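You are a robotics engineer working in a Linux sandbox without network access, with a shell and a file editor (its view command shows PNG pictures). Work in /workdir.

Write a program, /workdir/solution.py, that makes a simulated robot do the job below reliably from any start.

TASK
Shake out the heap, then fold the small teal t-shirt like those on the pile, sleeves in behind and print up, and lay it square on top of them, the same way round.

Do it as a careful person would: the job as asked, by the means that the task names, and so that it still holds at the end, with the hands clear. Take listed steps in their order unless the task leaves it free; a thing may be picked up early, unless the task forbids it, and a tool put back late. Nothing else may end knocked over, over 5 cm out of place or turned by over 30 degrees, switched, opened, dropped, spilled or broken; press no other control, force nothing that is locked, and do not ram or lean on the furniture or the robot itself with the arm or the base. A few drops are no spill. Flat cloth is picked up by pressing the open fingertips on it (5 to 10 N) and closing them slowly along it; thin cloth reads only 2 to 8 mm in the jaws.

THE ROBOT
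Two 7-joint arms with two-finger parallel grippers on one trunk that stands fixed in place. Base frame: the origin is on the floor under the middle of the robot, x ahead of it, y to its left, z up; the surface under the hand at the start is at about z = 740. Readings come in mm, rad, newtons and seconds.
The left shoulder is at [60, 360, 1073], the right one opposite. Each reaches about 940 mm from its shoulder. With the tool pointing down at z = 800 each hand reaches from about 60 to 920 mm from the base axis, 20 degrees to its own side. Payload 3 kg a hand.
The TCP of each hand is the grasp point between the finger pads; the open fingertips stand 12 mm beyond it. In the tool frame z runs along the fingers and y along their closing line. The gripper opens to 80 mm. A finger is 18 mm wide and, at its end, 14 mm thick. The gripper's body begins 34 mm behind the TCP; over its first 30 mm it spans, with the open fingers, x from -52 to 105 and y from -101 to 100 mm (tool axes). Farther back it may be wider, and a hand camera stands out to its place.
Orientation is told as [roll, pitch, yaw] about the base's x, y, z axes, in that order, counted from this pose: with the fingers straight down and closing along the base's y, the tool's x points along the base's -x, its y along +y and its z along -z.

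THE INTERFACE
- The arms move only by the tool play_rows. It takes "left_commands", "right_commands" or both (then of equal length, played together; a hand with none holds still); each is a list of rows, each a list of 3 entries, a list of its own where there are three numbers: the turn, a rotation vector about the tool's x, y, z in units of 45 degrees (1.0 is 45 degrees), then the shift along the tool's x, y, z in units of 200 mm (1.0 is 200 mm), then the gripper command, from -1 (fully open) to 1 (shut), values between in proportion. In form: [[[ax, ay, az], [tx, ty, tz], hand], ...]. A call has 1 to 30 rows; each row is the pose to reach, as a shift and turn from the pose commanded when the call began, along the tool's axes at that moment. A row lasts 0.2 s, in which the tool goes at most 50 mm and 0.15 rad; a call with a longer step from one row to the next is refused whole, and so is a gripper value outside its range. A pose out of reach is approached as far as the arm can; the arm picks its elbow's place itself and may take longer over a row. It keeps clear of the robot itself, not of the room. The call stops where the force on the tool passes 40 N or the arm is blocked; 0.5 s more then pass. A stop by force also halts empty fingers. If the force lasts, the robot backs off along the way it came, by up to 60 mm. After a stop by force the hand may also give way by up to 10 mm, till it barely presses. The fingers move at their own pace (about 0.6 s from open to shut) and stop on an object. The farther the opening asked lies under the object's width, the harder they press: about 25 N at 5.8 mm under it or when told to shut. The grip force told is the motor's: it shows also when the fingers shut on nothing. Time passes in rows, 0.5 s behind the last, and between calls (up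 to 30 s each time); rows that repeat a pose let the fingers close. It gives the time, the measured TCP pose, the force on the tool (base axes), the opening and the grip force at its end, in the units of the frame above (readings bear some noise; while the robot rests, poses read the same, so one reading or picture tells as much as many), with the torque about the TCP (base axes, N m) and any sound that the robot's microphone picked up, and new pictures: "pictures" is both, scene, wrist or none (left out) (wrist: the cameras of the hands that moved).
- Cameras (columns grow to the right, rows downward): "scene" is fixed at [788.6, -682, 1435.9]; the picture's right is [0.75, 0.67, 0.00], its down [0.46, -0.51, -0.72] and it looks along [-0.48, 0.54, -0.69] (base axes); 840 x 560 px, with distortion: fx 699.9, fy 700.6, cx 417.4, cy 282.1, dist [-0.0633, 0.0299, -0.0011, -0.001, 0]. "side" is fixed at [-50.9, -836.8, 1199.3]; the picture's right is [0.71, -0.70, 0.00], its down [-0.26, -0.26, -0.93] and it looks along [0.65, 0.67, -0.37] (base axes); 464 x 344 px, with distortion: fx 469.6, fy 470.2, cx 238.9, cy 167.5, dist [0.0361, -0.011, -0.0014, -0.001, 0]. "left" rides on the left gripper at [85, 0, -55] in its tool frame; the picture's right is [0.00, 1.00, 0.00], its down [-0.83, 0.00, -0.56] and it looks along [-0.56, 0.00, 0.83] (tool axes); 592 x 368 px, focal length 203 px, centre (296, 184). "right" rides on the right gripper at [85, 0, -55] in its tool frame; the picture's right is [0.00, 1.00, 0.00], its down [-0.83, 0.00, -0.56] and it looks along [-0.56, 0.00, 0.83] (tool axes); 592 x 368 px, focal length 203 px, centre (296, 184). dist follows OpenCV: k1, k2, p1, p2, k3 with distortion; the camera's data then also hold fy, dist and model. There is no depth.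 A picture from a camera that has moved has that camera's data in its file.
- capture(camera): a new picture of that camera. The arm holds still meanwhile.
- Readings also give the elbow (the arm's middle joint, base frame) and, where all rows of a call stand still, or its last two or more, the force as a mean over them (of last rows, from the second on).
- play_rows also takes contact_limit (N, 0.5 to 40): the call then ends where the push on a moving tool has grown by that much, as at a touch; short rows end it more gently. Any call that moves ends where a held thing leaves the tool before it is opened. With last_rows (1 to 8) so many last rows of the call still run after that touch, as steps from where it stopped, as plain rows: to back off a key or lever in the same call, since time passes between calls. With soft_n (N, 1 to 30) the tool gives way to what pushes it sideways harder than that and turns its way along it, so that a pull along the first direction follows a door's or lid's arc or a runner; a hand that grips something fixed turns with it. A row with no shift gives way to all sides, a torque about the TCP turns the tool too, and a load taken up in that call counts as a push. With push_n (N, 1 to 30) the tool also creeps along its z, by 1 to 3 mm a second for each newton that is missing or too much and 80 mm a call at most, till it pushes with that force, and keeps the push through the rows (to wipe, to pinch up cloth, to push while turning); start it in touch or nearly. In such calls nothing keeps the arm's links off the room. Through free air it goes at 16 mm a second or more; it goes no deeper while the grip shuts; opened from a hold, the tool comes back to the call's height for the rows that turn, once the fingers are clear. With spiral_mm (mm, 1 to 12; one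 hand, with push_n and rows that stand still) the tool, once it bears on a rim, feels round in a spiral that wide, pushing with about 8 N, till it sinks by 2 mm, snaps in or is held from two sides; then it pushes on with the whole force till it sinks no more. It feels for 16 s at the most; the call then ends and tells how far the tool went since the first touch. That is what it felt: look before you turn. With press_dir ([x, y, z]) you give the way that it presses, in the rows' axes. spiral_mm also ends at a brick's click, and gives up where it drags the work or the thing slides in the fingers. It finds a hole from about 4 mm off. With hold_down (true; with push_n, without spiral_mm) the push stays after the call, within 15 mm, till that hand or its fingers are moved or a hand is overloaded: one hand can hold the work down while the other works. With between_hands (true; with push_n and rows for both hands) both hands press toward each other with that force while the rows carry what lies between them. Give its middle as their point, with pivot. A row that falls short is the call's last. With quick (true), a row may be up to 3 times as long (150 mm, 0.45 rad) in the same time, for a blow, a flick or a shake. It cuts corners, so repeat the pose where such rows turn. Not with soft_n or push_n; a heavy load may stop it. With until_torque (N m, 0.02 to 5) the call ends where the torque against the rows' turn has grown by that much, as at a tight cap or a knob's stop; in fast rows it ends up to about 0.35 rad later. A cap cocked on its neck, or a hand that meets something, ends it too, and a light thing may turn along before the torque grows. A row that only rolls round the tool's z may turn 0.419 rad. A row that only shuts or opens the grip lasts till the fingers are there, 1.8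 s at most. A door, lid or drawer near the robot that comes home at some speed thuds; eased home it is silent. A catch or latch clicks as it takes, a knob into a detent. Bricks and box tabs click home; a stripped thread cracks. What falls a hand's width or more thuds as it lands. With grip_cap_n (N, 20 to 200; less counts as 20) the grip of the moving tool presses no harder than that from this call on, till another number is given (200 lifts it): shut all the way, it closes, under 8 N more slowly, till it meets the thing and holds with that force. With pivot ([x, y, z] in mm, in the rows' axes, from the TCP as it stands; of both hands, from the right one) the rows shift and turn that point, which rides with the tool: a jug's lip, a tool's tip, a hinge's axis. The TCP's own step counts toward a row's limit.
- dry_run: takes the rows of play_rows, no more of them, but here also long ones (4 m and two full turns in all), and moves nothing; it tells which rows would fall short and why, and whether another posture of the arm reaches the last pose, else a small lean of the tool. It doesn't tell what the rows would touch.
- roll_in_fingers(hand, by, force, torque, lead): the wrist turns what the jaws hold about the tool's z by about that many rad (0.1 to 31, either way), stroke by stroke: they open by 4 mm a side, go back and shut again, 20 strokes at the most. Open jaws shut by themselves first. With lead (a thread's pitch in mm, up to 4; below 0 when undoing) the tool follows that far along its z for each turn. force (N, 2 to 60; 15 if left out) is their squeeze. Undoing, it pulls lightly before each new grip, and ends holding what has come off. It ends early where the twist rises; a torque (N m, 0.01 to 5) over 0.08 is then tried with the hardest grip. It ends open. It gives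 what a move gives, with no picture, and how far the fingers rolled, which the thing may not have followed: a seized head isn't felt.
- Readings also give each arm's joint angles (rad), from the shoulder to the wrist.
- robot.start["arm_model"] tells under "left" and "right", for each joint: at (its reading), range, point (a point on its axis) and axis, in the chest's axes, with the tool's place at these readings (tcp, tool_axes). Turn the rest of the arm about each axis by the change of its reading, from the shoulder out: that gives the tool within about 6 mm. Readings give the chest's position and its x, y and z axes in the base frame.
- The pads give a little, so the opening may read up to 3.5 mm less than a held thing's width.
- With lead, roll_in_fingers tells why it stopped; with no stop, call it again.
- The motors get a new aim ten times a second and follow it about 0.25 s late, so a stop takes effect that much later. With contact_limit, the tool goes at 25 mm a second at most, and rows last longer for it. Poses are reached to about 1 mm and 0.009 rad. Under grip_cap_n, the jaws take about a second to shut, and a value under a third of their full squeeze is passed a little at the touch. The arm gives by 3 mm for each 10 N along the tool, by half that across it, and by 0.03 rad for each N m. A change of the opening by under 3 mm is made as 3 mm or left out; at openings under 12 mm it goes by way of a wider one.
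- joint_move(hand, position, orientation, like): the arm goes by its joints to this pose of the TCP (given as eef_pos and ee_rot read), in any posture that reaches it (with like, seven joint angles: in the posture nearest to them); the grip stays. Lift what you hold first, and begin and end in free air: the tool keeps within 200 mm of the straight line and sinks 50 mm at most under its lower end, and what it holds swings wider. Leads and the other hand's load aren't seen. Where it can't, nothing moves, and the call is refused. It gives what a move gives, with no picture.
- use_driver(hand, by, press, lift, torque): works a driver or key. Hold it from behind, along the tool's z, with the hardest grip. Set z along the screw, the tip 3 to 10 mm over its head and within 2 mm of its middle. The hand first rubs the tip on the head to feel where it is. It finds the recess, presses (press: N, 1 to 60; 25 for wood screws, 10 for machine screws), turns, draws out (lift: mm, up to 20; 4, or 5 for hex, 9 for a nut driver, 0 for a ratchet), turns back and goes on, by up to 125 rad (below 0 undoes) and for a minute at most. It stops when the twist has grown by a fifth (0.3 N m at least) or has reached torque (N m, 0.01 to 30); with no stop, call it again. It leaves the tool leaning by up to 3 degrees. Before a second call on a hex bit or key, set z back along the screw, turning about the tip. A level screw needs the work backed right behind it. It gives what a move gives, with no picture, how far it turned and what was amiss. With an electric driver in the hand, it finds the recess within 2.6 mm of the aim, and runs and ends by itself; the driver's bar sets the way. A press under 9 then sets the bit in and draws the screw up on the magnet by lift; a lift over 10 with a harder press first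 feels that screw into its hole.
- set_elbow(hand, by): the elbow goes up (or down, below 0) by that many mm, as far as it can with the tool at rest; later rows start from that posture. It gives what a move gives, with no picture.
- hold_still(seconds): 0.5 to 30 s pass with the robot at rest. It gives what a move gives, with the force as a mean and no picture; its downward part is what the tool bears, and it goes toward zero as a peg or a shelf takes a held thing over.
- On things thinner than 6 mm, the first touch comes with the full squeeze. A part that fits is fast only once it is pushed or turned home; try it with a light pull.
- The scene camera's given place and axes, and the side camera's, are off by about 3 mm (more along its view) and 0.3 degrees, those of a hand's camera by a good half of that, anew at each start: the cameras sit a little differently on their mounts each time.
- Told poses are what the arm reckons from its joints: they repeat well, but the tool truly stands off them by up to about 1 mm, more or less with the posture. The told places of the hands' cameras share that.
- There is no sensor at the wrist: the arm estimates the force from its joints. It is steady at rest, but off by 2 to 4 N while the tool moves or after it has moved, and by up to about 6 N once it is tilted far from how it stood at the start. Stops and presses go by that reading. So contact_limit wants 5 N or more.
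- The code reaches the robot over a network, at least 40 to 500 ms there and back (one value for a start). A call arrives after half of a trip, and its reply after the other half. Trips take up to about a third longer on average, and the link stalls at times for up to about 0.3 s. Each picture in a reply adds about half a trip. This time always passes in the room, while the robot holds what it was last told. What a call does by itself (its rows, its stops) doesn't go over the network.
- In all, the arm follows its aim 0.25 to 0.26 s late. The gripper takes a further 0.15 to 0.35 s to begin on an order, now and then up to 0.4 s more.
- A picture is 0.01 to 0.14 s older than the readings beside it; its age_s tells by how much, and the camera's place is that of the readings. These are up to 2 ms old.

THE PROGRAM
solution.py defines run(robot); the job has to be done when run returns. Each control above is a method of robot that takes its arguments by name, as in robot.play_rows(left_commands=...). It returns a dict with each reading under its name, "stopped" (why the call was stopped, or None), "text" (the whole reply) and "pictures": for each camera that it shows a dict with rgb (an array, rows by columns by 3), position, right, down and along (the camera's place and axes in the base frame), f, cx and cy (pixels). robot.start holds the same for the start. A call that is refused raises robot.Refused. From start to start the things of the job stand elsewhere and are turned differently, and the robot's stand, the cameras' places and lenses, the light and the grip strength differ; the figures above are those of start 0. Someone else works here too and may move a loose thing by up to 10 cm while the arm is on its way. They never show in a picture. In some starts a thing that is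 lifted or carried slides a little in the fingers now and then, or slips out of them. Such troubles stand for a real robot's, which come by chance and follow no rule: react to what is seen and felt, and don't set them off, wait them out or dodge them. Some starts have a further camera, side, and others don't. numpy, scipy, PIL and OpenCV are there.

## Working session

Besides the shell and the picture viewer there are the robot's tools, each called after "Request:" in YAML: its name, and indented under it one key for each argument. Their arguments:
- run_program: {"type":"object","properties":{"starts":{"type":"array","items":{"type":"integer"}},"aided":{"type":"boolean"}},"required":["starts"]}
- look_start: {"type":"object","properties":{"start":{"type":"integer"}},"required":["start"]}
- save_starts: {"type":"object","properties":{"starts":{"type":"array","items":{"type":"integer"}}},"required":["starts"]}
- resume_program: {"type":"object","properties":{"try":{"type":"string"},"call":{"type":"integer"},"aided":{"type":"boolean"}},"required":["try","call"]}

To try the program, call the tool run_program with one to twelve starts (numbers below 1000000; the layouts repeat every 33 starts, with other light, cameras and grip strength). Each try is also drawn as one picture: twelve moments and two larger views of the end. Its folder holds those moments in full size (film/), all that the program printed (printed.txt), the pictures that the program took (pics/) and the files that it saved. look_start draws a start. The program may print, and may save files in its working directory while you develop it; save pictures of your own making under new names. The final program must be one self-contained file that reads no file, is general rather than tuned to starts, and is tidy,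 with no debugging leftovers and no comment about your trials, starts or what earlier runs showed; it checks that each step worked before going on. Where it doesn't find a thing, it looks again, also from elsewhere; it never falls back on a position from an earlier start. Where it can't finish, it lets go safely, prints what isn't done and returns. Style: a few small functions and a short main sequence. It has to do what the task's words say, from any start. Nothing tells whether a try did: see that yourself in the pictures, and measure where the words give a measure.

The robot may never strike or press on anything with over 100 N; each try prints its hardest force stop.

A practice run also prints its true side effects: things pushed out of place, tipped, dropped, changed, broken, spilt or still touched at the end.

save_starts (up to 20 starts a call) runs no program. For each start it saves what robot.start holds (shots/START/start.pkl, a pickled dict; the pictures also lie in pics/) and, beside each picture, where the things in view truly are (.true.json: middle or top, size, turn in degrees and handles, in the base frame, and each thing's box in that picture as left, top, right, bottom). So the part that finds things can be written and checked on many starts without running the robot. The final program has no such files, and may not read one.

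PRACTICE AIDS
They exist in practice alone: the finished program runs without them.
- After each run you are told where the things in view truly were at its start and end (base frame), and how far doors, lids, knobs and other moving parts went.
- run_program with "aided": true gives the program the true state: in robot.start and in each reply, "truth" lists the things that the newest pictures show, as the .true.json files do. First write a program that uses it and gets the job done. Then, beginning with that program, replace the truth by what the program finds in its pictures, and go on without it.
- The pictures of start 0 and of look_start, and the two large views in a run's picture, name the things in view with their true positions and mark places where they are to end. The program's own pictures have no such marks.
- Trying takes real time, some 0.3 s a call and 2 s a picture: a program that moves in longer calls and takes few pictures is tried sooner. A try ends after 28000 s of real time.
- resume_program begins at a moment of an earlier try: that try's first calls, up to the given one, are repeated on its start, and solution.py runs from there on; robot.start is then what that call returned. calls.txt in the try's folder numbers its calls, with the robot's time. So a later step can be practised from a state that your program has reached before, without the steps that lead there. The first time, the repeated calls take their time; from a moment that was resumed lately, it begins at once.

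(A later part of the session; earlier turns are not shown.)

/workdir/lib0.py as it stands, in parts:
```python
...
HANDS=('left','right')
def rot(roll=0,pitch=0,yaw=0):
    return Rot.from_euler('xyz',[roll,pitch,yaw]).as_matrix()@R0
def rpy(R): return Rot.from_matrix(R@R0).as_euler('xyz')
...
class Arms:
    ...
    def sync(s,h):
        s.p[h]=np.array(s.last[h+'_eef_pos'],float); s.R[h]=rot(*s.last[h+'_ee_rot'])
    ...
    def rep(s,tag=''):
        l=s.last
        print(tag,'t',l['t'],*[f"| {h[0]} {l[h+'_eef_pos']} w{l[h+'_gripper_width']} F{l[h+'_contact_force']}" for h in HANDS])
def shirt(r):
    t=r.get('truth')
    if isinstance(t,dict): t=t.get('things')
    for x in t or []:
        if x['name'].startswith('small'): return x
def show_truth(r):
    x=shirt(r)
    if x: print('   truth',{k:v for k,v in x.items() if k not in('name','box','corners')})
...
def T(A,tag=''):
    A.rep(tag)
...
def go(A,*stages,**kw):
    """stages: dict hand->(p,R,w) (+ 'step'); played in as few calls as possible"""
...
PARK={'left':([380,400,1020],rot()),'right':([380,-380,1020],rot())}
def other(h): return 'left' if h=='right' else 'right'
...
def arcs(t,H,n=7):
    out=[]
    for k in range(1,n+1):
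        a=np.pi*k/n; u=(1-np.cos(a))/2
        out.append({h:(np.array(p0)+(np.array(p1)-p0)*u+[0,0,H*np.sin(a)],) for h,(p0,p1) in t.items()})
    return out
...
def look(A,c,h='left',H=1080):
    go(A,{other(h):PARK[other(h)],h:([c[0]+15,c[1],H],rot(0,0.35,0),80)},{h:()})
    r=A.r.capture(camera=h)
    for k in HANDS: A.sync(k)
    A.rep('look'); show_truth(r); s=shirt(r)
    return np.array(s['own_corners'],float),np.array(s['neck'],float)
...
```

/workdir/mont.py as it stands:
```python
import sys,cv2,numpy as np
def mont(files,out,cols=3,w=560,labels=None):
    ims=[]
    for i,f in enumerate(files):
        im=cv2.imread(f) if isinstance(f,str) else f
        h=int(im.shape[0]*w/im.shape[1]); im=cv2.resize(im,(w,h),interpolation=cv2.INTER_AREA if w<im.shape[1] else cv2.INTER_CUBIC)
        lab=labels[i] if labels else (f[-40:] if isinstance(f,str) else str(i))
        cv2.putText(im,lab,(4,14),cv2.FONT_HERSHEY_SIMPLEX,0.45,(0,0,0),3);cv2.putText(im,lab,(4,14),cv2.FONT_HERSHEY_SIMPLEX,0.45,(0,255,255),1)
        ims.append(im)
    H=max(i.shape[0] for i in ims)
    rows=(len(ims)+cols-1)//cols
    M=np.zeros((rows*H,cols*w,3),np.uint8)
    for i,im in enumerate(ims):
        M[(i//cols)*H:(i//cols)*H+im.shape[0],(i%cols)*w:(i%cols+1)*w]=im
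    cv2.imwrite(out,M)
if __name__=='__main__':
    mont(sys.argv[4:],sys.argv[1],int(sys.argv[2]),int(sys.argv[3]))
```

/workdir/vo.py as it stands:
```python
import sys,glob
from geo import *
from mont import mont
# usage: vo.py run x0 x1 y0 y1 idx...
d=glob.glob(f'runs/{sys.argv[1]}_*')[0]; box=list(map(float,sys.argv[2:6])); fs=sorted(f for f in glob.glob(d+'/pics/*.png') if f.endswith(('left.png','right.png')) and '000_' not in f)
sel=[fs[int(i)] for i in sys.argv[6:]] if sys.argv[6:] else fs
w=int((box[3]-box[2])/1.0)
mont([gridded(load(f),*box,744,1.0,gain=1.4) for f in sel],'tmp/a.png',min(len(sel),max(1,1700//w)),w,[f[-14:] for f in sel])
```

Request:
resume_program:
  try: "010_start2"
  call: 11
  aided: true

```text
start 2: the program ran to its end; ended at 82 s after 16 calls; force stops 0; side effects: none; picture: runs/011_start2/film.png
truly, at the start (base frame, mm): small teal t-shirt middle [627.0, -49.0, 774.0], its own corners (two of the hem, then the upper outer ends) [[723.0, -16.0, 743.0], [631.0, -14.0, 741.0], [557.0, 23.0, 744.0], [661.0, -145.0, 741.0]], the middle of its top edge [532.0, -90.0, 751.0], 23% lying open; folded teal t-shirt middle [575.0, -331.0, 774.0], turned -109.0 degrees; folded teal t-shirt middle [579.0, -328.0, 754.0], turned -111.0 degrees; shirt board middle [581.0, -329.0, 742.0], turned -110.0 degrees
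truly, at the end (base frame, mm): small teal t-shirt middle [576.0, 67.0, 749.0], its own corners (two of the hem, then the upper outer ends) [[374.0, -4.0, 754.0], [408.0, 111.0, 757.0], [627.0, 84.0, 749.0], [651.0, 63.0, 774.0]], the middle of its top edge [737.0, 70.0, 742.0], 53% lying open
nip t 49.3 | l [643.8, 257.4, 755.5] w2.2 F[-1.2, -1.1, 2.9] | r [380.4, -380.1, 1020.3] w30.3 F[0.5, -1.6, -0.8]
look t 54.6 | l [535.4, 67.2, 1080.0] w79.5 F[-1.0, 0.9, -2.0] | r [380.1, -380.0, 1020.5] w30.3 F[0.7, -1.4, -2.3]
   truth {'centre': [578.0, 52.0, 746.0], 'top_z': 780.0, 'own_corners': [[385.0, -69.0, 742.0], [415.0, 210.0, 749.0], [631.0, 87.0, 756.0], [658.0, -140.0, 753.0]], 'lies_open': 0.74, 'neck': [739.0, 77.0, 742.0]}
nip t 58.6 | l [398.1, 194.5, 754.6] w1.5 F[-1.0, -1.5, 5.4] | r [379.8, -380.3, 1019.6] w30.3 F[2.0, -0.6, -0.1]
look t 63.5 | l [534.2, 68.6, 1079.4] w79.9 F[-0.3, -0.9, -2.2] | r [379.8, -380.3, 1019.7] w30.3 F[1.1, 0.1, -0.7]
   truth {'centre': [577.0, 53.0, 746.0], 'top_z': 781.0, 'own_corners': [[377.0, -59.0, 742.0], [412.0, 125.0, 757.0], [629.0, 88.0, 756.0], [656.0, -138.0, 753.0]], 'lies_open': 0.73, 'neck': [739.0, 77.0, 742.0]}
nip t 67.7 | l [380.0, 399.7, 1021.1] w79.9 F[-1.3, -1.2, -1.9] | r [397.4, -59.3, 754.7] w0.0 F[0.9, 0.4, 3.8]
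look t 72.5 | l [380.1, 399.7, 1021.1] w79.9 F[-1.9, -0.2, -1.0] | r [535.7, 68.7, 1079.0] w79.9 F[1.5, -0.4, -0.3]
   truth {'centre': [575.0, 50.0, 746.0], 'top_z': 781.0, 'own_corners': [[378.0, -75.0, 742.0], [405.0, 113.0, 758.0], [628.0, 88.0, 756.0], [656.0, -138.0, 753.0]], 'lies_open': 0.72, 'neck': [738.0, 77.0, 742.0]}
nip t 76.3 | l [380.0, 399.7, 1020.0] w79.9 F[-2.2, -0.4, -1.6] | r [636.4, -121.5, 755.1] w3.0 F[1.0, -0.6, 1.8]
look t 81.6 | l [380.2, 400.0, 1020.3] w79.9 F[-0.9, -1.6, -2.2] | r [534.4, 67.7, 1079.4] w79.9 F[0.9, 0.5, -2.3]
   truth {'centre': [576.0, 67.0, 749.0], 'top_z': 783.0, 'own_corners': [[374.0, -4.0, 754.0], [408.0, 111.0, 757.0], [627.0, 84.0, 749.0], [651.0, 63.0, 774.0]], 'lies_open': 0.53, 'neck': [737.0, 70.0, 742.0]}
```

```bash
cd /workdir; python3 vo.py 011 320 800 -150 270 -4 -3 -2 -1
```

```text
(no output)
```

View /workdir/tmp/a.png

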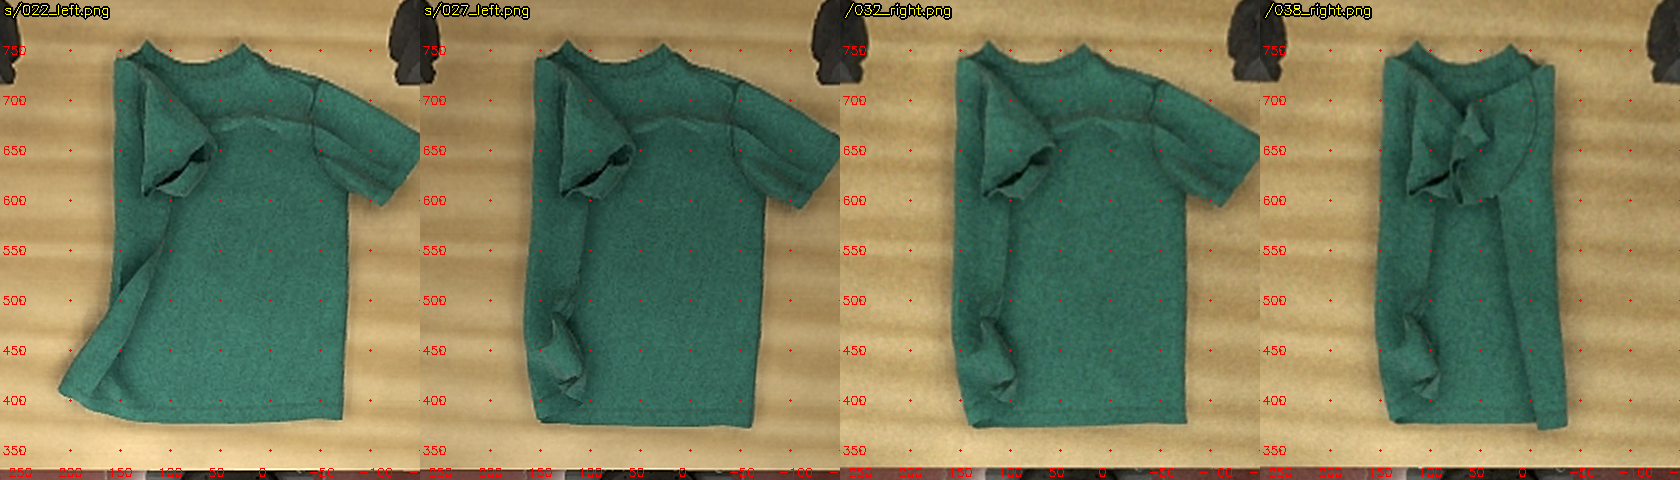

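```bash
cd /workdir; cat > exp.py <<'E'
def fold2(A,h,p,q,R,H,w=34,z=752,zq=768,R1=None):
    R1=R if R1 is None else R1
    go(A,{other(h):PARK[other(h)],h:([*p,800],R,w)},{h:([*p,z+8],)},{h:([*p,z],)},{}); A.rep('down')
    go(A,{h:(None,None,0)},{},pictures='wrist'); A.rep('nip')
    n=8 if H>40 else 5
    st=arcs({h:([*p,z],[*q,zq])},H,n)
    rv=Rot.from_matrix(R.T@R1).as_rotvec()
    for k,s in enumerate(st): s[h]=(s[h][0],R@Rot.from_rotvec(rv*(k+1)/n).as_matrix())
    go(A,*st,{},pictures='wrist'); A.rep('over')
    go(A,{h:(None,None,26)},{h:([*q,840],)})
def run(robot):
    A=Arms(robot)
    W=lambda u,v: np.array([375+u,68+v])
    fold2(A,'left',W(16,137),W(16,168-137+6),rot(-0.08),35,zq=764,R1=rot(0.3))
    look(A,[520,68])
    fold2(A,'left',W(287,216),W(292,174-216+10),rot(-0.08),90,R1=rot(0.3))
    look(A,[520,68])
    fold2(A,'right',W(277,-214),W(295,-174+214-10),rot(0.08),90,zq=774,R1=rot(-0.3))
    look(A,[520,68],'right')
E
cat lib0.py exp.py > solution.py
```

```text
(no output)
```

Request:
resume_program:
  try: "010_start2"
  call: 11
  aided: true

```text
start 2: the program ran to its end; ended at 73 s after 18 calls; force stops 1, the hardest at 40 N; side effects: none; picture: runs/012_start2/film.png
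truly, at the start (base frame, mm): small teal t-shirt middle [627.0, -49.0, 774.0], its own corners (two of the hem, then the upper outer ends) [[723.0, -16.0, 743.0], [631.0, -14.0, 741.0], [557.0, 23.0, 744.0], [661.0, -145.0, 741.0]], the middle of its top edge [532.0, -90.0, 751.0], 23% lying open; folded teal t-shirt middle [575.0, -331.0, 774.0], turned -109.0 degrees; folded teal t-shirt middle [579.0, -328.0, 754.0], turned -111.0 degrees; shirt board middle [581.0, -329.0, 742.0], turned -110.0 degrees
truly, at the end (base frame, mm): small teal t-shirt middle [575.0, 82.0, 747.0], its own corners (two of the hem, then the upper outer ends) [[418.0, -69.0, 742.0], [394.0, 99.0, 754.0], [643.0, 276.0, 744.0], [673.0, 110.0, 759.0]], the middle of its top edge [736.0, 64.0, 742.0], 66% lying open
stopped: stopped in row 11 (left hand): the force on the tool passed its limit at 40 N (the readings are from after the stop); the commanded pose is now the measured one
down t 44.1 | l [391.0, 205.5, 755.0] w34.4 F[-0.3, -0.6, -1.8] | r [380.5, -380.0, 1020.1] w30.3 F[1.7, 0.7, -2.1]
nip t 45.5 | l [391.2, 205.1, 755.2] w2.2 F[0.1, -1.3, -0.1] | r [380.5, -380.0, 1019.9] w30.3 F[0.8, 0.9, -2.3]
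over t 47.4 | l [390.6, 104.4, 764.0] w2.2 F[0.0, -1.1, -1.7] | r [380.4, -380.2, 1020.0] w30.3 F[0.2, -1.0, -0.9]
look t 50.9 | l [535.8, 68.7, 1080.2] w79.9 F[-0.7, 0.0, -1.2] | r [380.5, -380.1, 1019.9] w30.3 F[0.7, 0.4, -2.5]
   truth {'centre': [573.0, 64.0, 745.0], 'top_z': 765.0, 'own_corners': [[379.0, -70.0, 742.0], [389.0, 103.0, 754.0], [635.0, 278.0, 745.0], [656.0, -142.0, 753.0]], 'lies_open': 0.84, 'neck': [738.0, 75.0, 742.0]}
down t 54.0 | l [662.3, 283.3, 754.5] w34.0 F[-2.2, 1.0, 9.1] | r [379.4, -380.3, 1020.2] w30.3 F[2.2, 0.2, -0.7]
nip t 55.4 | l [662.2, 286.9, 753.6] w0.0 F[-2.5, 3.7, 6.5] | r [379.5, -380.1, 1020.2] w30.3 F[2.1, 0.7, -1.8]
over t 58.1 | l [666.6, 35.5, 766.6] w0.0 F[-0.2, -0.6, -0.8] | r [379.6, -380.3, 1020.1] w30.3 F[1.6, -1.1, -2.5]
look t 61.8 | l [535.3, 68.0, 1079.6] w79.9 F[-2.3, -1.4, -1.8] | r [379.7, -379.8, 1020.1] w30.3 F[-1.0, -0.3, -1.9]
   truth {'centre': [573.0, 64.0, 745.0], 'top_z': 765.0, 'own_corners': [[379.0, -70.0, 742.0], [389.0, 103.0, 754.0], [635.0, 278.0, 744.0], [656.0, -142.0, 753.0]], 'lies_open': 0.85, 'neck': [738.0, 75.0, 742.0]}
down t 65.0 | l [381.1, 399.5, 1019.0] w79.9 F[-1.2, -0.2, 0.9] | r [651.1, -144.0, 754.8] w34.0 F[-1.1, -0.6, 4.9]
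nip t 66.4 | l [381.1, 399.6, 1019.0] w79.9 F[-0.5, -1.3, -0.1] | r [651.9, -144.6, 754.5] w2.6 F[1.8, -2.0, 3.4]
over t 69.2 | l [381.2, 399.5, 1018.9] w79.9 F[-1.5, -1.5, -0.6] | r [668.5, 98.9, 774.4] w2.2 F[2.0, -0.1, 0.3]
look t 73.0 | l [381.1, 399.5, 1018.9] w79.9 F[-1.6, -0.9, -0.5] | r [534.1, 67.8, 1080.8] w79.5 F[0.8, 0.2, -0.9]
   truth {'centre': [575.0, 82.0, 747.0], 'top_z': 771.0, 'own_corners': [[418.0, -69.0, 742.0], [394.0, 99.0, 754.0], [643.0, 276.0, 744.0], [673.0, 110.0, 759.0]], 'lies_open': 0.66, 'neck': [736.0, 64.0, 742.0]}
```

```bash
cd /workdir; python3 vo.py 012 320 800 -170 320 -7 -4 -1; cp tmp/a.png tmp/b.png; python3 mont.py tmp/c.png 4 368 $(ls runs/012_start2/pics/*.png | tail -9 | sed -n '1p;2p;7p;8p'); python3 -c "
import cv2,numpy as np
a=cv2.imread('tmp/b.png');b=cv2.imread('tmp/c.png');w=min(a.shape[1],b.shape[1]);cv2.imwrite('tmp/a.png',np.vstack([a[:,:w],b[:,:w]]))"
```

```text
(no output)
```

View /workdir/tmp/a.png

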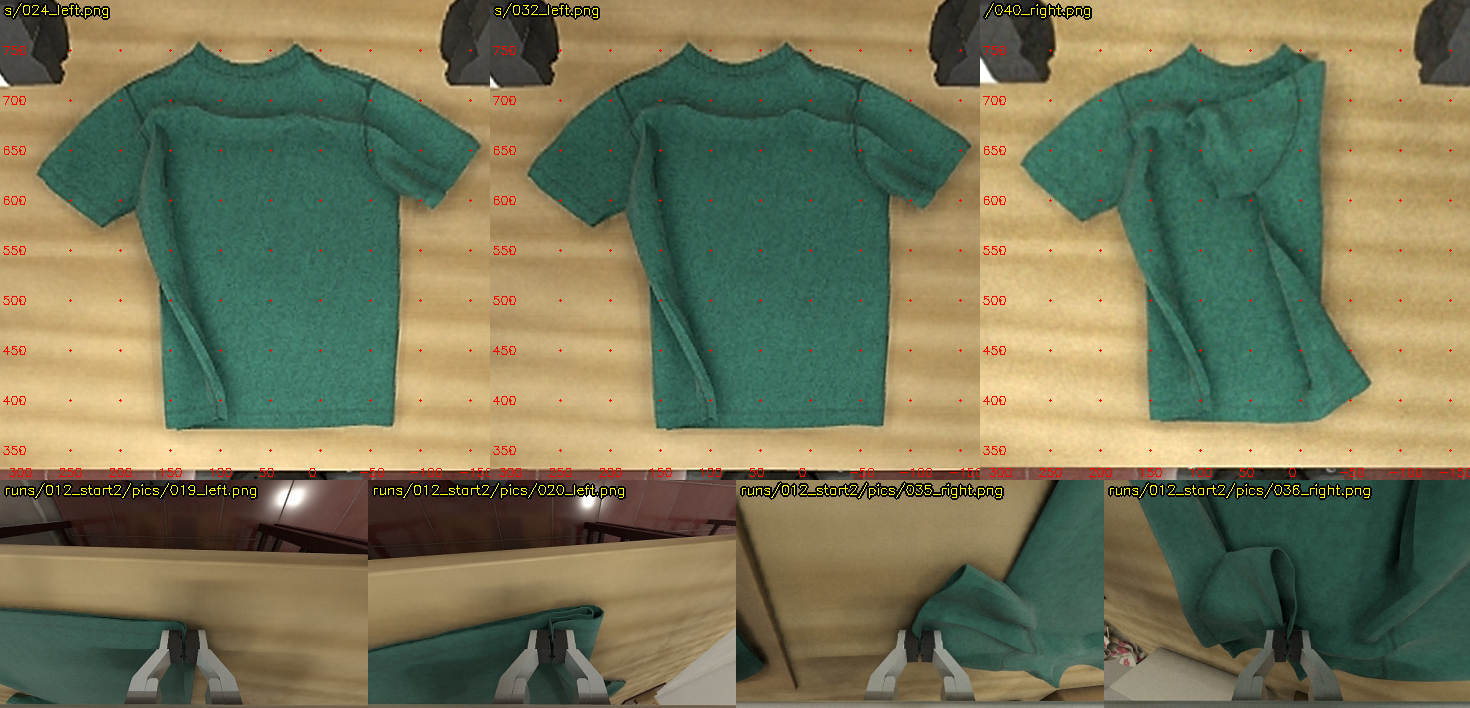

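```bash
cd /workdir; cat >> lib0.py <<'E'
def turned(st,h,R,R1):
    rv=Rot.from_matrix(R.T@R1).as_rotvec(); n=len(st)
    for k,s in enumerate(st): s[h]=(s[h][0],R@Rot.from_rotvec(rv*(k+1)/n).as_matrix())
def descend(A,t,z,w,pics=None):
    st=[{h:([*p,z+45],R,w) for h,(p,R) in t.items()}]+[{h:([*p,z+d],) for h,(p,R) in t.items()} for d in (18,7,3,0,0)]
    if len(t)==1: st[0][other(list(t)[0])]=PARK[other(list(t)[0])]
    go(A,*st); A.rep('down')
    go(A,{h:(None,None,0) for h in t},{},**({'pictures':pics} if pics else {})); A.rep('nip')
def fold2(A,h,p,q,R,H,w=34,z=754,zq=768,R1=None):
    R1=R if R1 is None else R1
    descend(A,{h:(p,R)},z,w)
    st=arcs({h:([*p,z],[*q,zq])},H,8 if H>40 else 5); turned(st,h,R,R1)
    go(A,*st,{},{h:(None,None,26)},{h:([*q,840],)})
E
cat > exp.py <<'E'
def run(robot):
    A=Arms(robot)
    fold2(A,'left',(632,266),(665,68+174-216+10),rot(-0.06,0,-0.2),90,R1=rot(0.3),zq=774)
    look(A,[520,68])
    fold2(A,'right',(417,-66),(391,68-37),rot(0.06,0,0.),35,zq=764,R1=rot(-0.3))
    look(A,[520,68],'right')
E
cat lib0.py exp.py > solution.py
```

```text
(no output)
```

Request:
resume_program:
  try: "012_start2"
  call: 29
  aided: true

```text
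start 2: the program ran to its end; ended at 82 s after 3 calls; force stops 1, the hardest at 40 N; side effects: eid tee is still touched; picture: runs/013_start2/film.png
truly, at the start (base frame, mm): small teal t-shirt middle [627.0, -49.0, 774.0], its own corners (two of the hem, then the upper outer ends) [[723.0, -16.0, 743.0], [631.0, -14.0, 741.0], [557.0, 23.0, 744.0], [661.0, -145.0, 741.0]], the middle of its top edge [532.0, -90.0, 751.0], 23% lying open; folded teal t-shirt middle [575.0, -331.0, 774.0], turned -109.0 degrees; folded teal t-shirt middle [579.0, -328.0, 754.0], turned -111.0 degrees; shirt board middle [581.0, -329.0, 742.0], turned -110.0 degrees
truly, at the end (base frame, mm): small teal t-shirt middle [578.0, 63.0, 750.0], its own corners (two of the hem, then the upper outer ends) [[418.0, -69.0, 742.0], [393.0, 95.0, 751.0], [676.0, 44.0, 782.0], [673.0, 112.0, 757.0]], the middle of its top edge [736.0, 67.0, 742.0], 52% lying open; folded teal t-shirt middle [575.0, -331.0, 774.0], turned -109.0 degrees; folded teal t-shirt middle [579.0, -328.0, 754.0], turned -111.0 degrees; cream basket middle [982.0, -95.0, 785.0], turned -90.0 degrees; shirt board middle [581.0, -329.0, 742.0], turned -110.0 degrees; gift tray middle [972.0, 215.0, 755.0], turned -90.0 degrees
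down t 77.2 | l [634.1, 267.4, 754.9] w33.7 F[-1.2, -0.8, -1.4] | r [381.4, -380.3, 1020.8] w79.5 F[1.8, -0.8, -1.3]
nip t 79.4 | l [634.2, 267.1, 755.2] w3.0 F[-1.8, -0.2, 1.2] | r [381.3, -380.5, 1020.8] w79.5 F[1.9, -0.9, -1.3]
SHORT left [665.  36. 840.] {'stopped': None, 't': 81.7, 'left_eef_pos': [666.2, 41.3, 791.2], 'left_ee_rot': [0.279, 0.002, -0.014], 'left_contact_force': [-0.6, -1.4, -1.6], 'left_torque': [0.28, -0.04, -0.09], 'left_gripper_width': 3.0, 'left_gripper_force': 32.8, 'left_joint angles': [2.859, -1.7, -1.574, 1.396, -1.824, 1.794, 1.089], 'left_elbow': [384.0, 367.8, 1032.1], 'left hand out of reach, approached as far as the arm can': 'row 8 (row 8: joint 1, 2 at its end (1 is at the shoulder); short by 18.0 mm and 0.017 rad)', 'right_eef_pos': [381.6, -380.0, 1020.9], 'right_ee_rot': [-0.002, 0.0, 0.007], 'right_contact_force': [1.5, 0.8, -1.3], 'right_torque': [-0.06, 0.19, -0.1], 'right_gripper_width': 79.5, 'right_gripper_force': 0.1, 'right_joint angles': [0.023, -0.672, -0.087, 2.826, -0.066, 0.986, -0.016], 'right_elbow': [-72.1, -370.1, 1372.2], "left joints allow a turn about the tool's z of": [4.712, -0.873], 'chest position': [0.3, 0.1, 1073.0], 'chest axes': [[1.0, 0.0001, 0.0], [-0.0001, 1.0, 0.0], [0.0, 0.0, 1.0]], 'stops so far': '1, the hardest at 40 N'} t: 81.7
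left_eef_pos: [666.2, 41.3, 791.2]
left_ee_rot: [0.279, 0.002, -0.014]
left_contact_force: [-0.6, -1.4, -1.6]
left_torque: [0.28, -0.04, -0.09]
left_gripper_width: 3.0
left_gripper_force: 32.8
left_joint angles: [2.859, -1.7, -1.574, 1.396, -1.824, 1.794, 1.089]
left_elbow: [384.0, 367.8, 1032.1]
left hand out of reach, approached as far as the arm can: row 8 (row 8: joint 1, 2 at its end (1 is at the shoulder); short by 18.0 mm and 0.017 rad)
right_eef_pos: [381.6, -380.0, 1020.9]
right
```

```bash
cd /workdir; python3 vo.py 013 320 800 -170 320 -2 -1
```

```text
Traceback (most recent call last):
  File "/workdir/vo.py", line 6, in <module>
    sel=[fs[int(i)] for i in sys.argv[6:]] if sys.argv[6:] else fs
         ~~^^^^^^^^
IndexError: list index out of range
```

View /workdir/tmp/a.png

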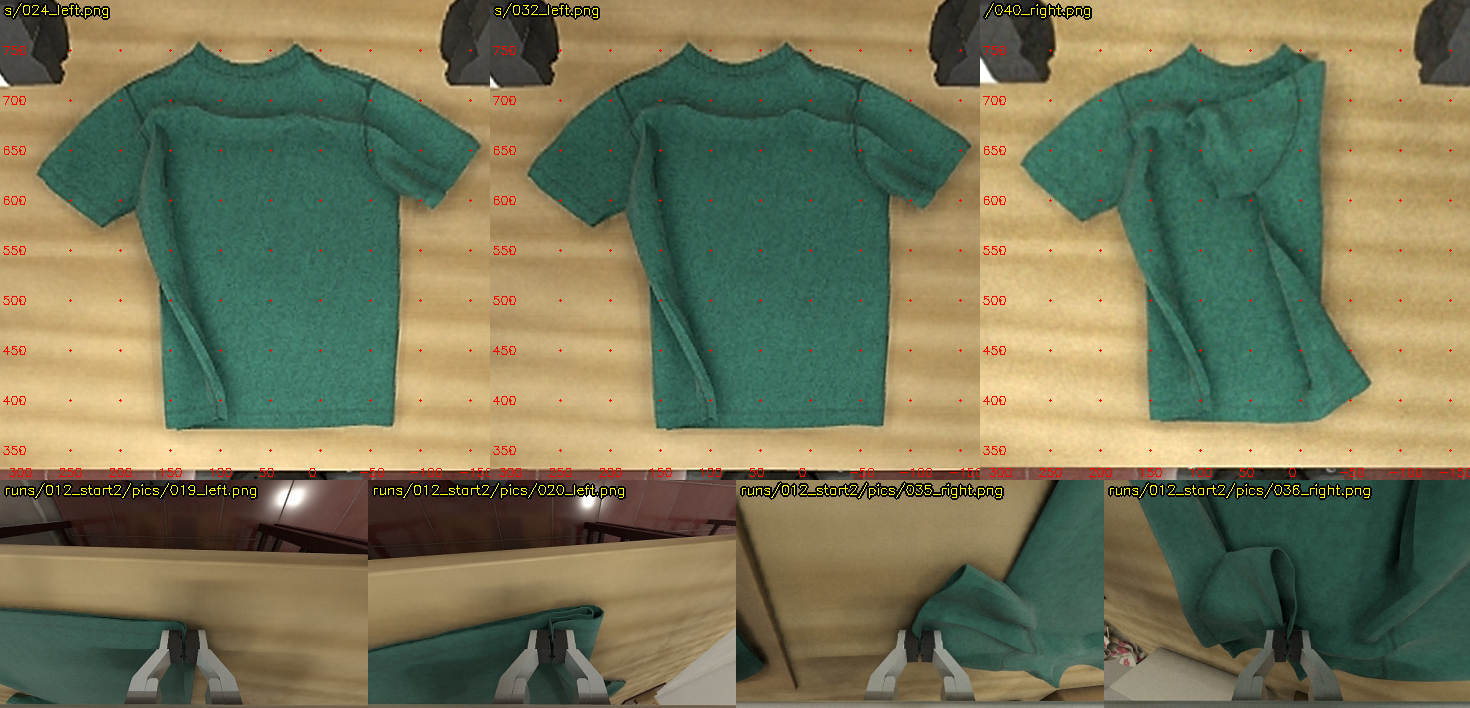

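```bash
cd /workdir; cat > exp.py <<'E'
def J(A,h,tag=''):
    print(tag,A.last['t'],A.last[h+'_eef_pos'],A.last[h+'_joint angles'],A.last[h+'_elbow'])
def run(robot):
    A=Arms(robot); h='left'; J(A,h)
    for i in range(2):
        for p,R in [([570,8,900],rot(0,-0.25,-1.4)),([390,280,1100],rot(0,0,-1.57)),([320,280,1040],rot(0,0,-1.57)),([605,280,900],rot(0,0,-1.57)),([500,80,1080],rot(0,.35)),([391,205,900],rot(-.08)),([391,105,900],rot(.3)),([535,68,1080],rot(0,.35)),PARK[h],([632,266,900],rot(-.06,0,-.2)),([665,36,900],rot(.3))]:
            go(A,{h:(p,R)}); J(A,h)
    r=robot.set_elbow(hand=h,by=300); A.last=r; J(A,h,'elbow')
    r=robot.joint_move(hand=h,position=[380,400,1020],orientation=[0,0,0],like=[0,-.6,0,2.8,0,1,0]); A.last=r; J(A,h,'jm'); A.sync(h)
    print(robot.dry_run(left_commands=[[[0,0,0],[-2.6,-1.8,1.2],0]]))
    print(robot.dry_run(left_commands=[[[0,0,0],[0,-3.6,0],0]]))
E
cat lib0.py exp.py > solution.py
```

```text
(no output)
```

Request:
run_program:
  starts: [2]

```text
start 2: the program ran to its end; ended at 53 s after 26 calls; force stops 0; side effects: none; picture: runs/014_start2/film.png
truly, at the start (base frame, mm): small teal t-shirt middle [627.0, -49.0, 774.0], its own corners (two of the hem, then the upper outer ends) [[723.0, -16.0, 743.0], [631.0, -14.0, 741.0], [557.0, 23.0, 744.0], [661.0, -145.0, 741.0]], the middle of its top edge [532.0, -90.0, 751.0], 23% lying open; folded teal t-shirt middle [575.0, -331.0, 774.0], turned -109.0 degrees; folded teal t-shirt middle [579.0, -328.0, 754.0], turned -111.0 degrees; shirt board middle [581.0, -329.0, 742.0], turned -110.0 degrees
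truly, at the end (base frame, mm): small teal t-shirt middle [627.0, -49.0, 774.0], its own corners (two of the hem, then the upper outer ends) [[723.0, -16.0, 743.0], [631.0, -14.0, 741.0], [557.0, 23.0, 744.0], [661.0, -145.0, 741.0]], the middle of its top edge [532.0, -90.0, 751.0], 23% lying open; folded teal t-shirt middle [575.0, -331.0, 774.0], turned -109.0 degrees; folded teal t-shirt middle [579.0, -328.0, 754.0], turned -111.0 degrees; shirt board middle [581.0, -329.0, 742.0], turned -110.0 degrees
2.522, -0.323, 0.833, 0.97] [127.0, 303.8, 1388.1]
 16.3 [535.0, 68.2, 1080.3] [0.145, 0.229, 0.386, 1.73, 0.087, 1.503, 0.511] [200.0, 308.1, 1363.9]
 18.5 [379.9, 399.5, 1019.4] [-0.154, -0.665, 0.028, 2.829, 0.028, 0.979, -0.152] [-67.9, 338.1, 1371.8]
 21.3 [631.9, 266.7, 900.9] [-0.003, 0.33, 0.157, 2.108, 0.016, 0.709, -0.063] [238.9, 347.8, 1345.8]
 23.1 [663.6, 35.4, 900.4] [0.503, 0.696, 0.068, 1.471, -0.326, 1.155, 0.716] [291.0, 227.0, 1262.1]
 26.6 [569.2, 7.6, 899.9] [-0.009, 0.454, 0.597, 2.087, -0.12, 0.51, -0.784] [259.8, 315.2, 1326.9]
 29.6 [390.5, 280.6, 1100.0] [-0.251, -0.749, 0.417, 2.616, 0.295, 1.246, -1.606] [-85.9, 288.0, 1356.0]
 30.8 [321.0, 280.5, 1040.0] [-0.14, -0.979, 0.424, 2.894, 0.374, 1.21, -1.602] [-154.0, 296.0, 1312.1]
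 32.8 [605.8, 279.8, 900.0] [-0.403, 0.309, 0.55, 2.203, -0.25, 0.695, -1.253] [227.0, 383.9, 1352.8]
 35.9 [500.6, 80.0, 1080.3] [-0.07, 0.122, 0.6, 1.88, 0.108, 1.466, 0.513] [169.1, 321.0, 1377.9]
 37.9 [391.8, 205.8, 900.1] [-0.08, -0.248, 0.562, 2.836, 0.422, 0.515, 0.105] [54.1, 315.1, 1395.9]
 39.2 [390.8, 105.4, 900.3] [-0.232, 0.03, 0.955, 2.515, -0.344, 0.845, 0.981] [131.1, 308.0, 1387.0]
 40.8 [535.7, 68.7, 1080.1] [-0.291, 0.319, 0.888, 1.728, -0.051, 1.503, 0.618] [221.1, 342.1, 1356.9]
 43.2 [380.3, 400.5, 1020.0] [-0.517, -0.71, 0.396, 2.817, 0.307, 1.019, -0.379] [-53.0, 259.1, 1362.0]
 46.1 [632.6, 266.4, 901.2] [-0.421, 0.393, 0.583, 2.098, -0.229, 0.733, 0.099] [247.1, 394.2, 1339.1]
 47.9 [664.1, 34.9, 901.9] [0.239, 0.744, 0.421, 1.452, -0.567, 1.225, 0.84] [314.2, 263.2, 1254.0]
elbow 49.0 [664.5, 35.8, 901.6] [0.351, 0.714, 0.264, 1.461, -0.457, 1.189, 0.784] [302.9, 247.9, 1259.9]
jm 52.8 [380.2, 399.9, 1020.0] [-0.058, -0.665, -0.068, 2.826, -0.052, 0.984, -0.082] [-70.2, 357.9, 1373.0]
{'stopped': None, 'text': 'left hand would fall short: row 1 (row 1: the arm is stretched; short by 103.0 mm and 0.0 rad; no clear posture reaches the last pose from here)', 'left hand would fall short': 'row 1 (row 1: the arm is stretched; short by 103.0 mm and 0.0 rad; no clear posture reaches the last pose from here)', 'pictures': {}}
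{'stopped': None, 'text': 'left hand would fall short: row 1 (row 1: the arm would meet the other arm; short by 170.0 mm and 0.0 rad; another posture of the arm reaches the last pose)', 'left hand would fall short': 'row 1 (row 1: the arm would meet the other arm; short by 170.0 mm and 0.0 rad; another posture of the arm reaches the last pose)', 'pictures': {}}
```

```bash
cd /workdir; cut -c1-700 runs/014_start2/printed.txt
```

```text
 0.0 [594.7, 157.1, 1011.3] [0.307, 0.133, 0.058, 2.059, -0.01, 0.948, 0.37] [176.1, 318.1, 1374.9]
 2.9 [570.0, 7.2, 899.6] [0.227, 0.405, 0.361, 2.084, 0.099, 0.511, -0.937] [244.0, 286.9, 1332.8]
 5.2 [389.4, 280.4, 1099.8] [0.047, -0.7, 0.164, 2.632, 0.117, 1.199, -1.438] [-81.9, 353.1, 1367.2]
 6.3 [320.4, 280.2, 1039.8] [0.115, -0.925, 0.182, 2.911, 0.159, 1.152, -1.408] [-143.9, 369.0, 1327.9]
 8.3 [605.1, 280.4, 900.9] [-0.01, 0.262, 0.154, 2.21, -0.059, 0.679, -1.384] [221.0, 348.9, 1357.0]
 11.3 [499.9, 80.3, 1080.3] [0.291, 0.103, 0.223, 1.88, 0.143, 1.471, 0.482] [163.0, 310.0, 1379.1]
 13.3 [390.8, 205.3, 899.8] [0.272, -0.22, 0.175, 2.847, 0.239, 0.49, 0.23] [66.0, 343.1, 1399.0]
 14.5 [391.3, 105.8, 900.5] [0.246, 0.016, 0.478, 2.522, -0.323, 0.833, 0.97] [127.0, 303.8, 1388.1]
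 16.3 [535.0, 68.2, 1080.3] [0.145, 0.229, 0.386, 1.73, 0.087, 1.503, 0.511] [200.0, 308.1, 1363.9]
 18.5 [379.9, 399.5, 1019.4] [-0.154, -0.665, 0.028, 2.829, 0.028, 0.979, -0.152] [-67.9, 338.1, 1371.8]
 21.3 [631.9, 266.7, 900.9] [-0.003, 0.33, 0.157, 2.108, 0.016, 0.709, -0.063] [238.9, 347.8, 1345.8]
 23.1 [663.6, 35.4, 900.4] [0.503, 0.696, 0.068, 1.471, -0.326, 1.155, 0.716] [291.0, 227.0, 1262.1]
 26.6 [569.2, 7.6, 899.9] [-0.009, 0.454, 0.597, 2.087, -0.12, 0.51, -0.784] [259.8, 315.2, 1326.9]
 29.6 [390.5, 280.6, 1100.0] [-0.251, -0.749, 0.417, 2.616, 0.295, 1.246, -1.606] [-85.9, 288.0, 1356.0]
 30.8 [321.0, 280.5, 1040.0] [-0.14, -0.979, 0.424, 2.894, 0.374, 1.21, -1.602] [-154.0, 296.0, 1312.1]
 32.8 [605.8, 279.8, 900.0] [-0.403, 0.309, 0.55, 2.203, -0.25, 0.695, -1.253] [227.0, 383.9, 1352.8]
 35.9 [500.6, 80.0, 1080.3] [-0.07, 0.122, 0.6, 1.88, 0.108, 1.466, 0.513] [169.1, 321.0, 1377.9]
 37.9 [391.8, 205.8, 900.1] [-0.08, -0.248, 0.562, 2.836, 0.422, 0.515, 0.105] [54.1, 315.1, 1395.9]
 39.2 [390.8, 105.4, 900.3] [-0.232, 0.03, 0.955, 2.515, -0.344, 0.845, 0.981] [131.1, 308.0, 1387.0]
 40.8 [535.7, 68.7, 1080.1] [-0.291, 0.319, 0.888, 1.728, -0.051, 1.503, 0.618] [221.1, 342.1, 1356.9]
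 43.2 [380.3, 400.5, 1020.0] [-0.517, -0.71, 0.396, 2.817, 0.307, 1.019, -0.379] [-53.0, 259.1, 1362.0]
 46.1 [632.6, 266.4, 901.2] [-0.421, 0.393, 0.583, 2.098, -0.229, 0.733, 0.099] [247.1, 394.2, 1339.1]
 47.9 [664.1, 34.9, 901.9] [0.239, 0.744, 0.421, 1.452, -0.567, 1.225, 0.84] [314.2, 263.2, 1254.0]
elbow 49.0 [664.5, 35.8, 901.6] [0.351, 0.714, 0.264, 1.461, -0.457, 1.189, 0.784] [302.9, 247.9, 1259.9]
jm 52.8 [380.2, 399.9, 1020.0] [-0.058, -0.665, -0.068, 2.826, -0.052, 0.984, -0.082] [-70.2, 357.9, 1373.0]
{'stopped': None, 'text': 'left hand would fall short: row 1 (row 1: the arm is stretched; short by 103.0 mm and 0.0 rad; no clear posture reaches the last pose from here)', 'left hand would fall short': 'row 1 (row 1: the arm is stretched; short by 103.0 mm and 0.0 rad; no clear posture reaches the last pose from here)', 'pictures': {}}
{'stopped': None, 'text': 'left hand would fall short: row 1 (row 1: the arm would meet the other arm; short by 170.0 mm and 0.0 rad; another posture of the arm reaches the last pose)', 'left hand would fall short': 'row 1 (row 1: the arm would meet the other arm; short by 170.0 mm and 0.0 rad; another posture of the arm reaches the last pose)', 'pictures': {}}
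```

```bash
cd /workdir; cat >> lib0.py <<'E'
SH={'left':np.array([60,360,1073.]),'right':np.array([60,-360,1073.])}
def jm(A,h,p,R):
    d=np.array(p)-SH[h]; az=np.arctan2(d[1],d[0]); sg=-1 if h=='left' else 1; r=np.hypot(d[0],d[1])
    like=[sg*az,(r-480)/330,0,2.3-(r-480)/330,0,1.0,sg*(az-rpy(R)[2])]
    A.last=A.r.joint_move(hand=h,position=[float(x) for x in p],orientation=rpy(R).tolist(),like=[float(x) for x in like]); A.sync(h)
def look(A,c,h='left',H=1080):
    o=other(h)
    if np.linalg.norm(A.p[o]-PARK[o][0])>20: jm(A,o,*PARK[o])
    jm(A,h,[c[0]+15,c[1],H],rot(0,0.35,0))
    r=A.r.capture(camera=h)
    A.rep('look'); print(A.last[h+'_joint angles']); show_truth(r); s=shirt(r)
    return np.array(s['own_corners'],float),np.array(s['neck'],float)
E
cat > exp.py <<'E'
def run(robot):
    A=Arms(robot)
    jm(A,'right',*PARK['right']); jm(A,'left',[500,300,1000],rot())
    fold2(A,'left',(632,266),(665,68+174-216+10),rot(-0.06,0,-0.2),90,R1=rot(0.3),zq=774)
    look(A,[520,68])
    jm(A,'left',*PARK['left'])
    fold2(A,'right',(417,-66),(391,68-37),rot(0.06,0,0.),35,zq=764,R1=rot(-0.3))
    look(A,[520,68],'right')
E
cat lib0.py exp.py > solution.py
```

```text
(no output)
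```

Request:
resume_program:
  try: "012_start2"
  call: 29
  aided: true

```text
start 2: the program ran to its end; ended at 106 s after 13 calls; force stops 0; side effects: none; picture: runs/015_start2/film.png
truly, at the start (base frame, mm): small teal t-shirt middle [627.0, -49.0, 774.0], its own corners (two of the hem, then the upper outer ends) [[723.0, -16.0, 743.0], [631.0, -14.0, 741.0], [557.0, 23.0, 744.0], [661.0, -145.0, 741.0]], the middle of its top edge [532.0, -90.0, 751.0], 23% lying open; folded teal t-shirt middle [575.0, -331.0, 774.0], turned -109.0 degrees; folded teal t-shirt middle [579.0, -328.0, 754.0], turned -111.0 degrees; shirt board middle [581.0, -329.0, 742.0], turned -110.0 degrees
truly, at the end (base frame, mm): small teal t-shirt middle [577.0, 63.0, 749.0], its own corners (two of the hem, then the upper outer ends) [[387.0, 31.0, 764.0], [392.0, 88.0, 750.0], [667.0, 35.0, 774.0], [670.0, 113.0, 753.0]], the middle of its top edge [736.0, 68.0, 742.0], 50% lying open
down t 81.5 | l [631.3, 265.0, 755.2] w33.7 F[-2.2, -0.9, 1.5] | r [379.9, -380.0, 1020.2] w79.5 F[1.6, -1.6, -0.3]
nip t 87.3 | l [631.2, 264.7, 754.7] w4.8 F[-1.4, -0.5, 1.1] | r [379.9, -380.0, 1020.2] w79.5 F[1.5, -1.6, -0.4]
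look t 92.5 | l [535.4, 68.1, 1080.0] w25.5 F[0.2, -0.8, -1.9] | r [380.3, -380.4, 1019.9] w79.5 F[2.2, -0.4, -1.4]
[0.209, 0.222, 0.314, 1.733, 0.101, 1.499, 0.497]
   truth {'centre': [578.0, 62.0, 749.0], 'top_z': 774.0, 'own_corners': [[418.0, -69.0, 742.0], [394.0, 94.0, 750.0], [669.0, 36.0, 774.0], [671.0, 112.0, 754.0]], 'lies_open': 0.52, 'neck': [736.0, 68.0, 742.0]}
down t 98.7 | l [380.1, 399.7, 1019.9] w25.5 F[-2.0, -0.5, -0.5] | r [416.7, -67.2, 754.2] w33.7 F[1.8, -0.6, 1.6]
nip t 100.3 | l [380.1, 399.8, 1019.9] w25.5 F[-2.1, -0.6, -0.5] | r [417.1, -66.3, 754.5] w1.9 F[1.2, 0.7, 1.6]
look t 105.3 | l [380.3, 399.8, 1020.0] w25.5 F[-0.8, -0.4, 0.2] | r [535.3, 68.4, 1080.6] w25.9 F[0.6, 0.3, 0.1]
[0.394, 0.494, 0.36, 1.36, 0.065, 1.578, 0.733]
   truth {'centre': [577.0, 63.0, 749.0], 'top_z': 774.0, 'own_corners': [[387.0, 31.0, 764.0], [392.0, 88.0, 750.0], [667.0, 35.0, 774.0], [670.0, 113.0, 753.0]], 'lies_open': 0.5, 'neck': [736.0, 68.0, 742.0]}
```

```bash
cd /workdir; python3 vo.py 015 320 800 -170 320 -2 -1
```

```text
(no output)
```

View /workdir/tmp/a.png

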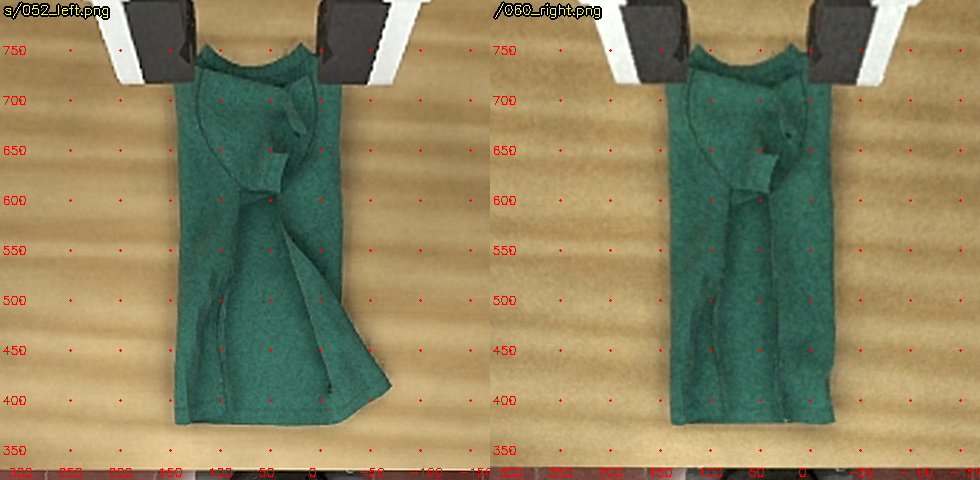

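```bash
cd /workdir; tail -1 runs/015_start2/calls.txt; cat > exp.py <<'E'
def run(robot):
    A=Arms(robot)
    go(A,{'right':([400,-100,950],rot(0,-.35,np.pi/2),40),'left':([400,230,950],rot(0,-.35,-np.pi/2),40)})
    RL=rot(-0.1,-0.35,-np.pi/2); RR=rot(0.1,-0.35,np.pi/2)
    P={'left':np.array([385,120.]),'right':np.array([385,0.])}
    descend(A,{'left':(P['left'],RL),'right':(P['right'],RR)},756,40,'wrist')
    st=arcs({h:([*P[h],756],[722,P[h][1],785]) for h in HANDS},120,12)
    turned(st,'left',RL,rot(0.3,-0.35,-np.pi/2)); turned(st,'right',RR,rot(-0.3,-0.35,np.pi/2))
    go(A,*st[:6],pictures='scene')
    go(A,*st[6:],{},pictures='scene')
    go(A,{h:(None,None,26) for h in HANDS},{'left':([735,140,850],),'right':([735,-20,850],)},{'left':(None,None,80),'right':([600,-200,950],None,80)})
    look(A,[600,68])
E
cat lib0.py exp.py > solution.py
```

```text
42 105.4 s capture
```

Request:
resume_program:
  try: "015_start2"
  call: 42
  aided: true

```text
start 2: the program ran to its end; ended at 130 s after 9 calls; force stops 0; side effects: none; picture: runs/016_start2/film.png
truly, at the start (base frame, mm): small teal t-shirt middle [627.0, -49.0, 774.0], its own corners (two of the hem, then the upper outer ends) [[723.0, -16.0, 743.0], [631.0, -14.0, 741.0], [557.0, 23.0, 744.0], [661.0, -145.0, 741.0]], the middle of its top edge [532.0, -90.0, 751.0], 23% lying open; folded teal t-shirt middle [575.0, -331.0, 774.0], turned -109.0 degrees; folded teal t-shirt middle [579.0, -328.0, 754.0], turned -111.0 degrees; shirt board middle [581.0, -329.0, 742.0], turned -110.0 degrees
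truly, at the end (base frame, mm): small teal t-shirt middle [647.0, 61.0, 755.0], its own corners (two of the hem, then the upper outer ends) [[756.0, 31.0, 758.0], [751.0, 93.0, 758.0], [656.0, 27.0, 765.0], [660.0, 108.0, 751.0]], the middle of its top edge [724.0, 61.0, 742.0], 26% lying open; folded teal t-shirt middle [575.0, -331.0, 774.0], turned -109.0 degrees; folded teal t-shirt middle [579.0, -328.0, 754.0], turned -111.0 degrees; shirt board middle [581.0, -329.0, 742.0], turned -110.0 degrees
down t 112.8 | l [385.3, 118.7, 760.1] w38.9 F[-2.9, 0.5, 10.2] | r [385.9, 1.0, 760.4] w39.6 F[-1.0, -1.6, 9.1]
nip t 114.5 | l [385.7, 119.4, 759.0] w3.0 F[2.7, 0.4, 8.9] | r [387.2, 0.9, 759.3] w2.6 F[4.4, -1.7, 7.0]
look t 129.3 | l [614.8, 68.1, 1079.4] w79.9 F[0.1, -0.6, -1.2] | r [379.8, -380.0, 1020.5] w79.9 F[-0.2, -1.9, -1.5]
[0.216, 0.471, 0.286, 1.375, 0.037, 1.618, 0.49]
   truth {'centre': [647.0, 61.0, 755.0], 'top_z': 788.0, 'own_corners': [[756.0, 31.0, 758.0], [751.0, 93.0, 758.0], [656.0, 27.0, 765.0], [660.0, 108.0, 751.0]], 'lies_open': 0.26, 'neck': [724.0, 61.0, 742.0]}
```

```bash
cd /workdir; python3 vo.py 016 480 800 -140 260 -1; cp tmp/a.png tmp/b.png; python3 mont.py tmp/a.png 3 560 $(ls runs/016_start2/pics/*.png | tail -5 | head -4) tmp/b.png
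```

```text
(no output)
```

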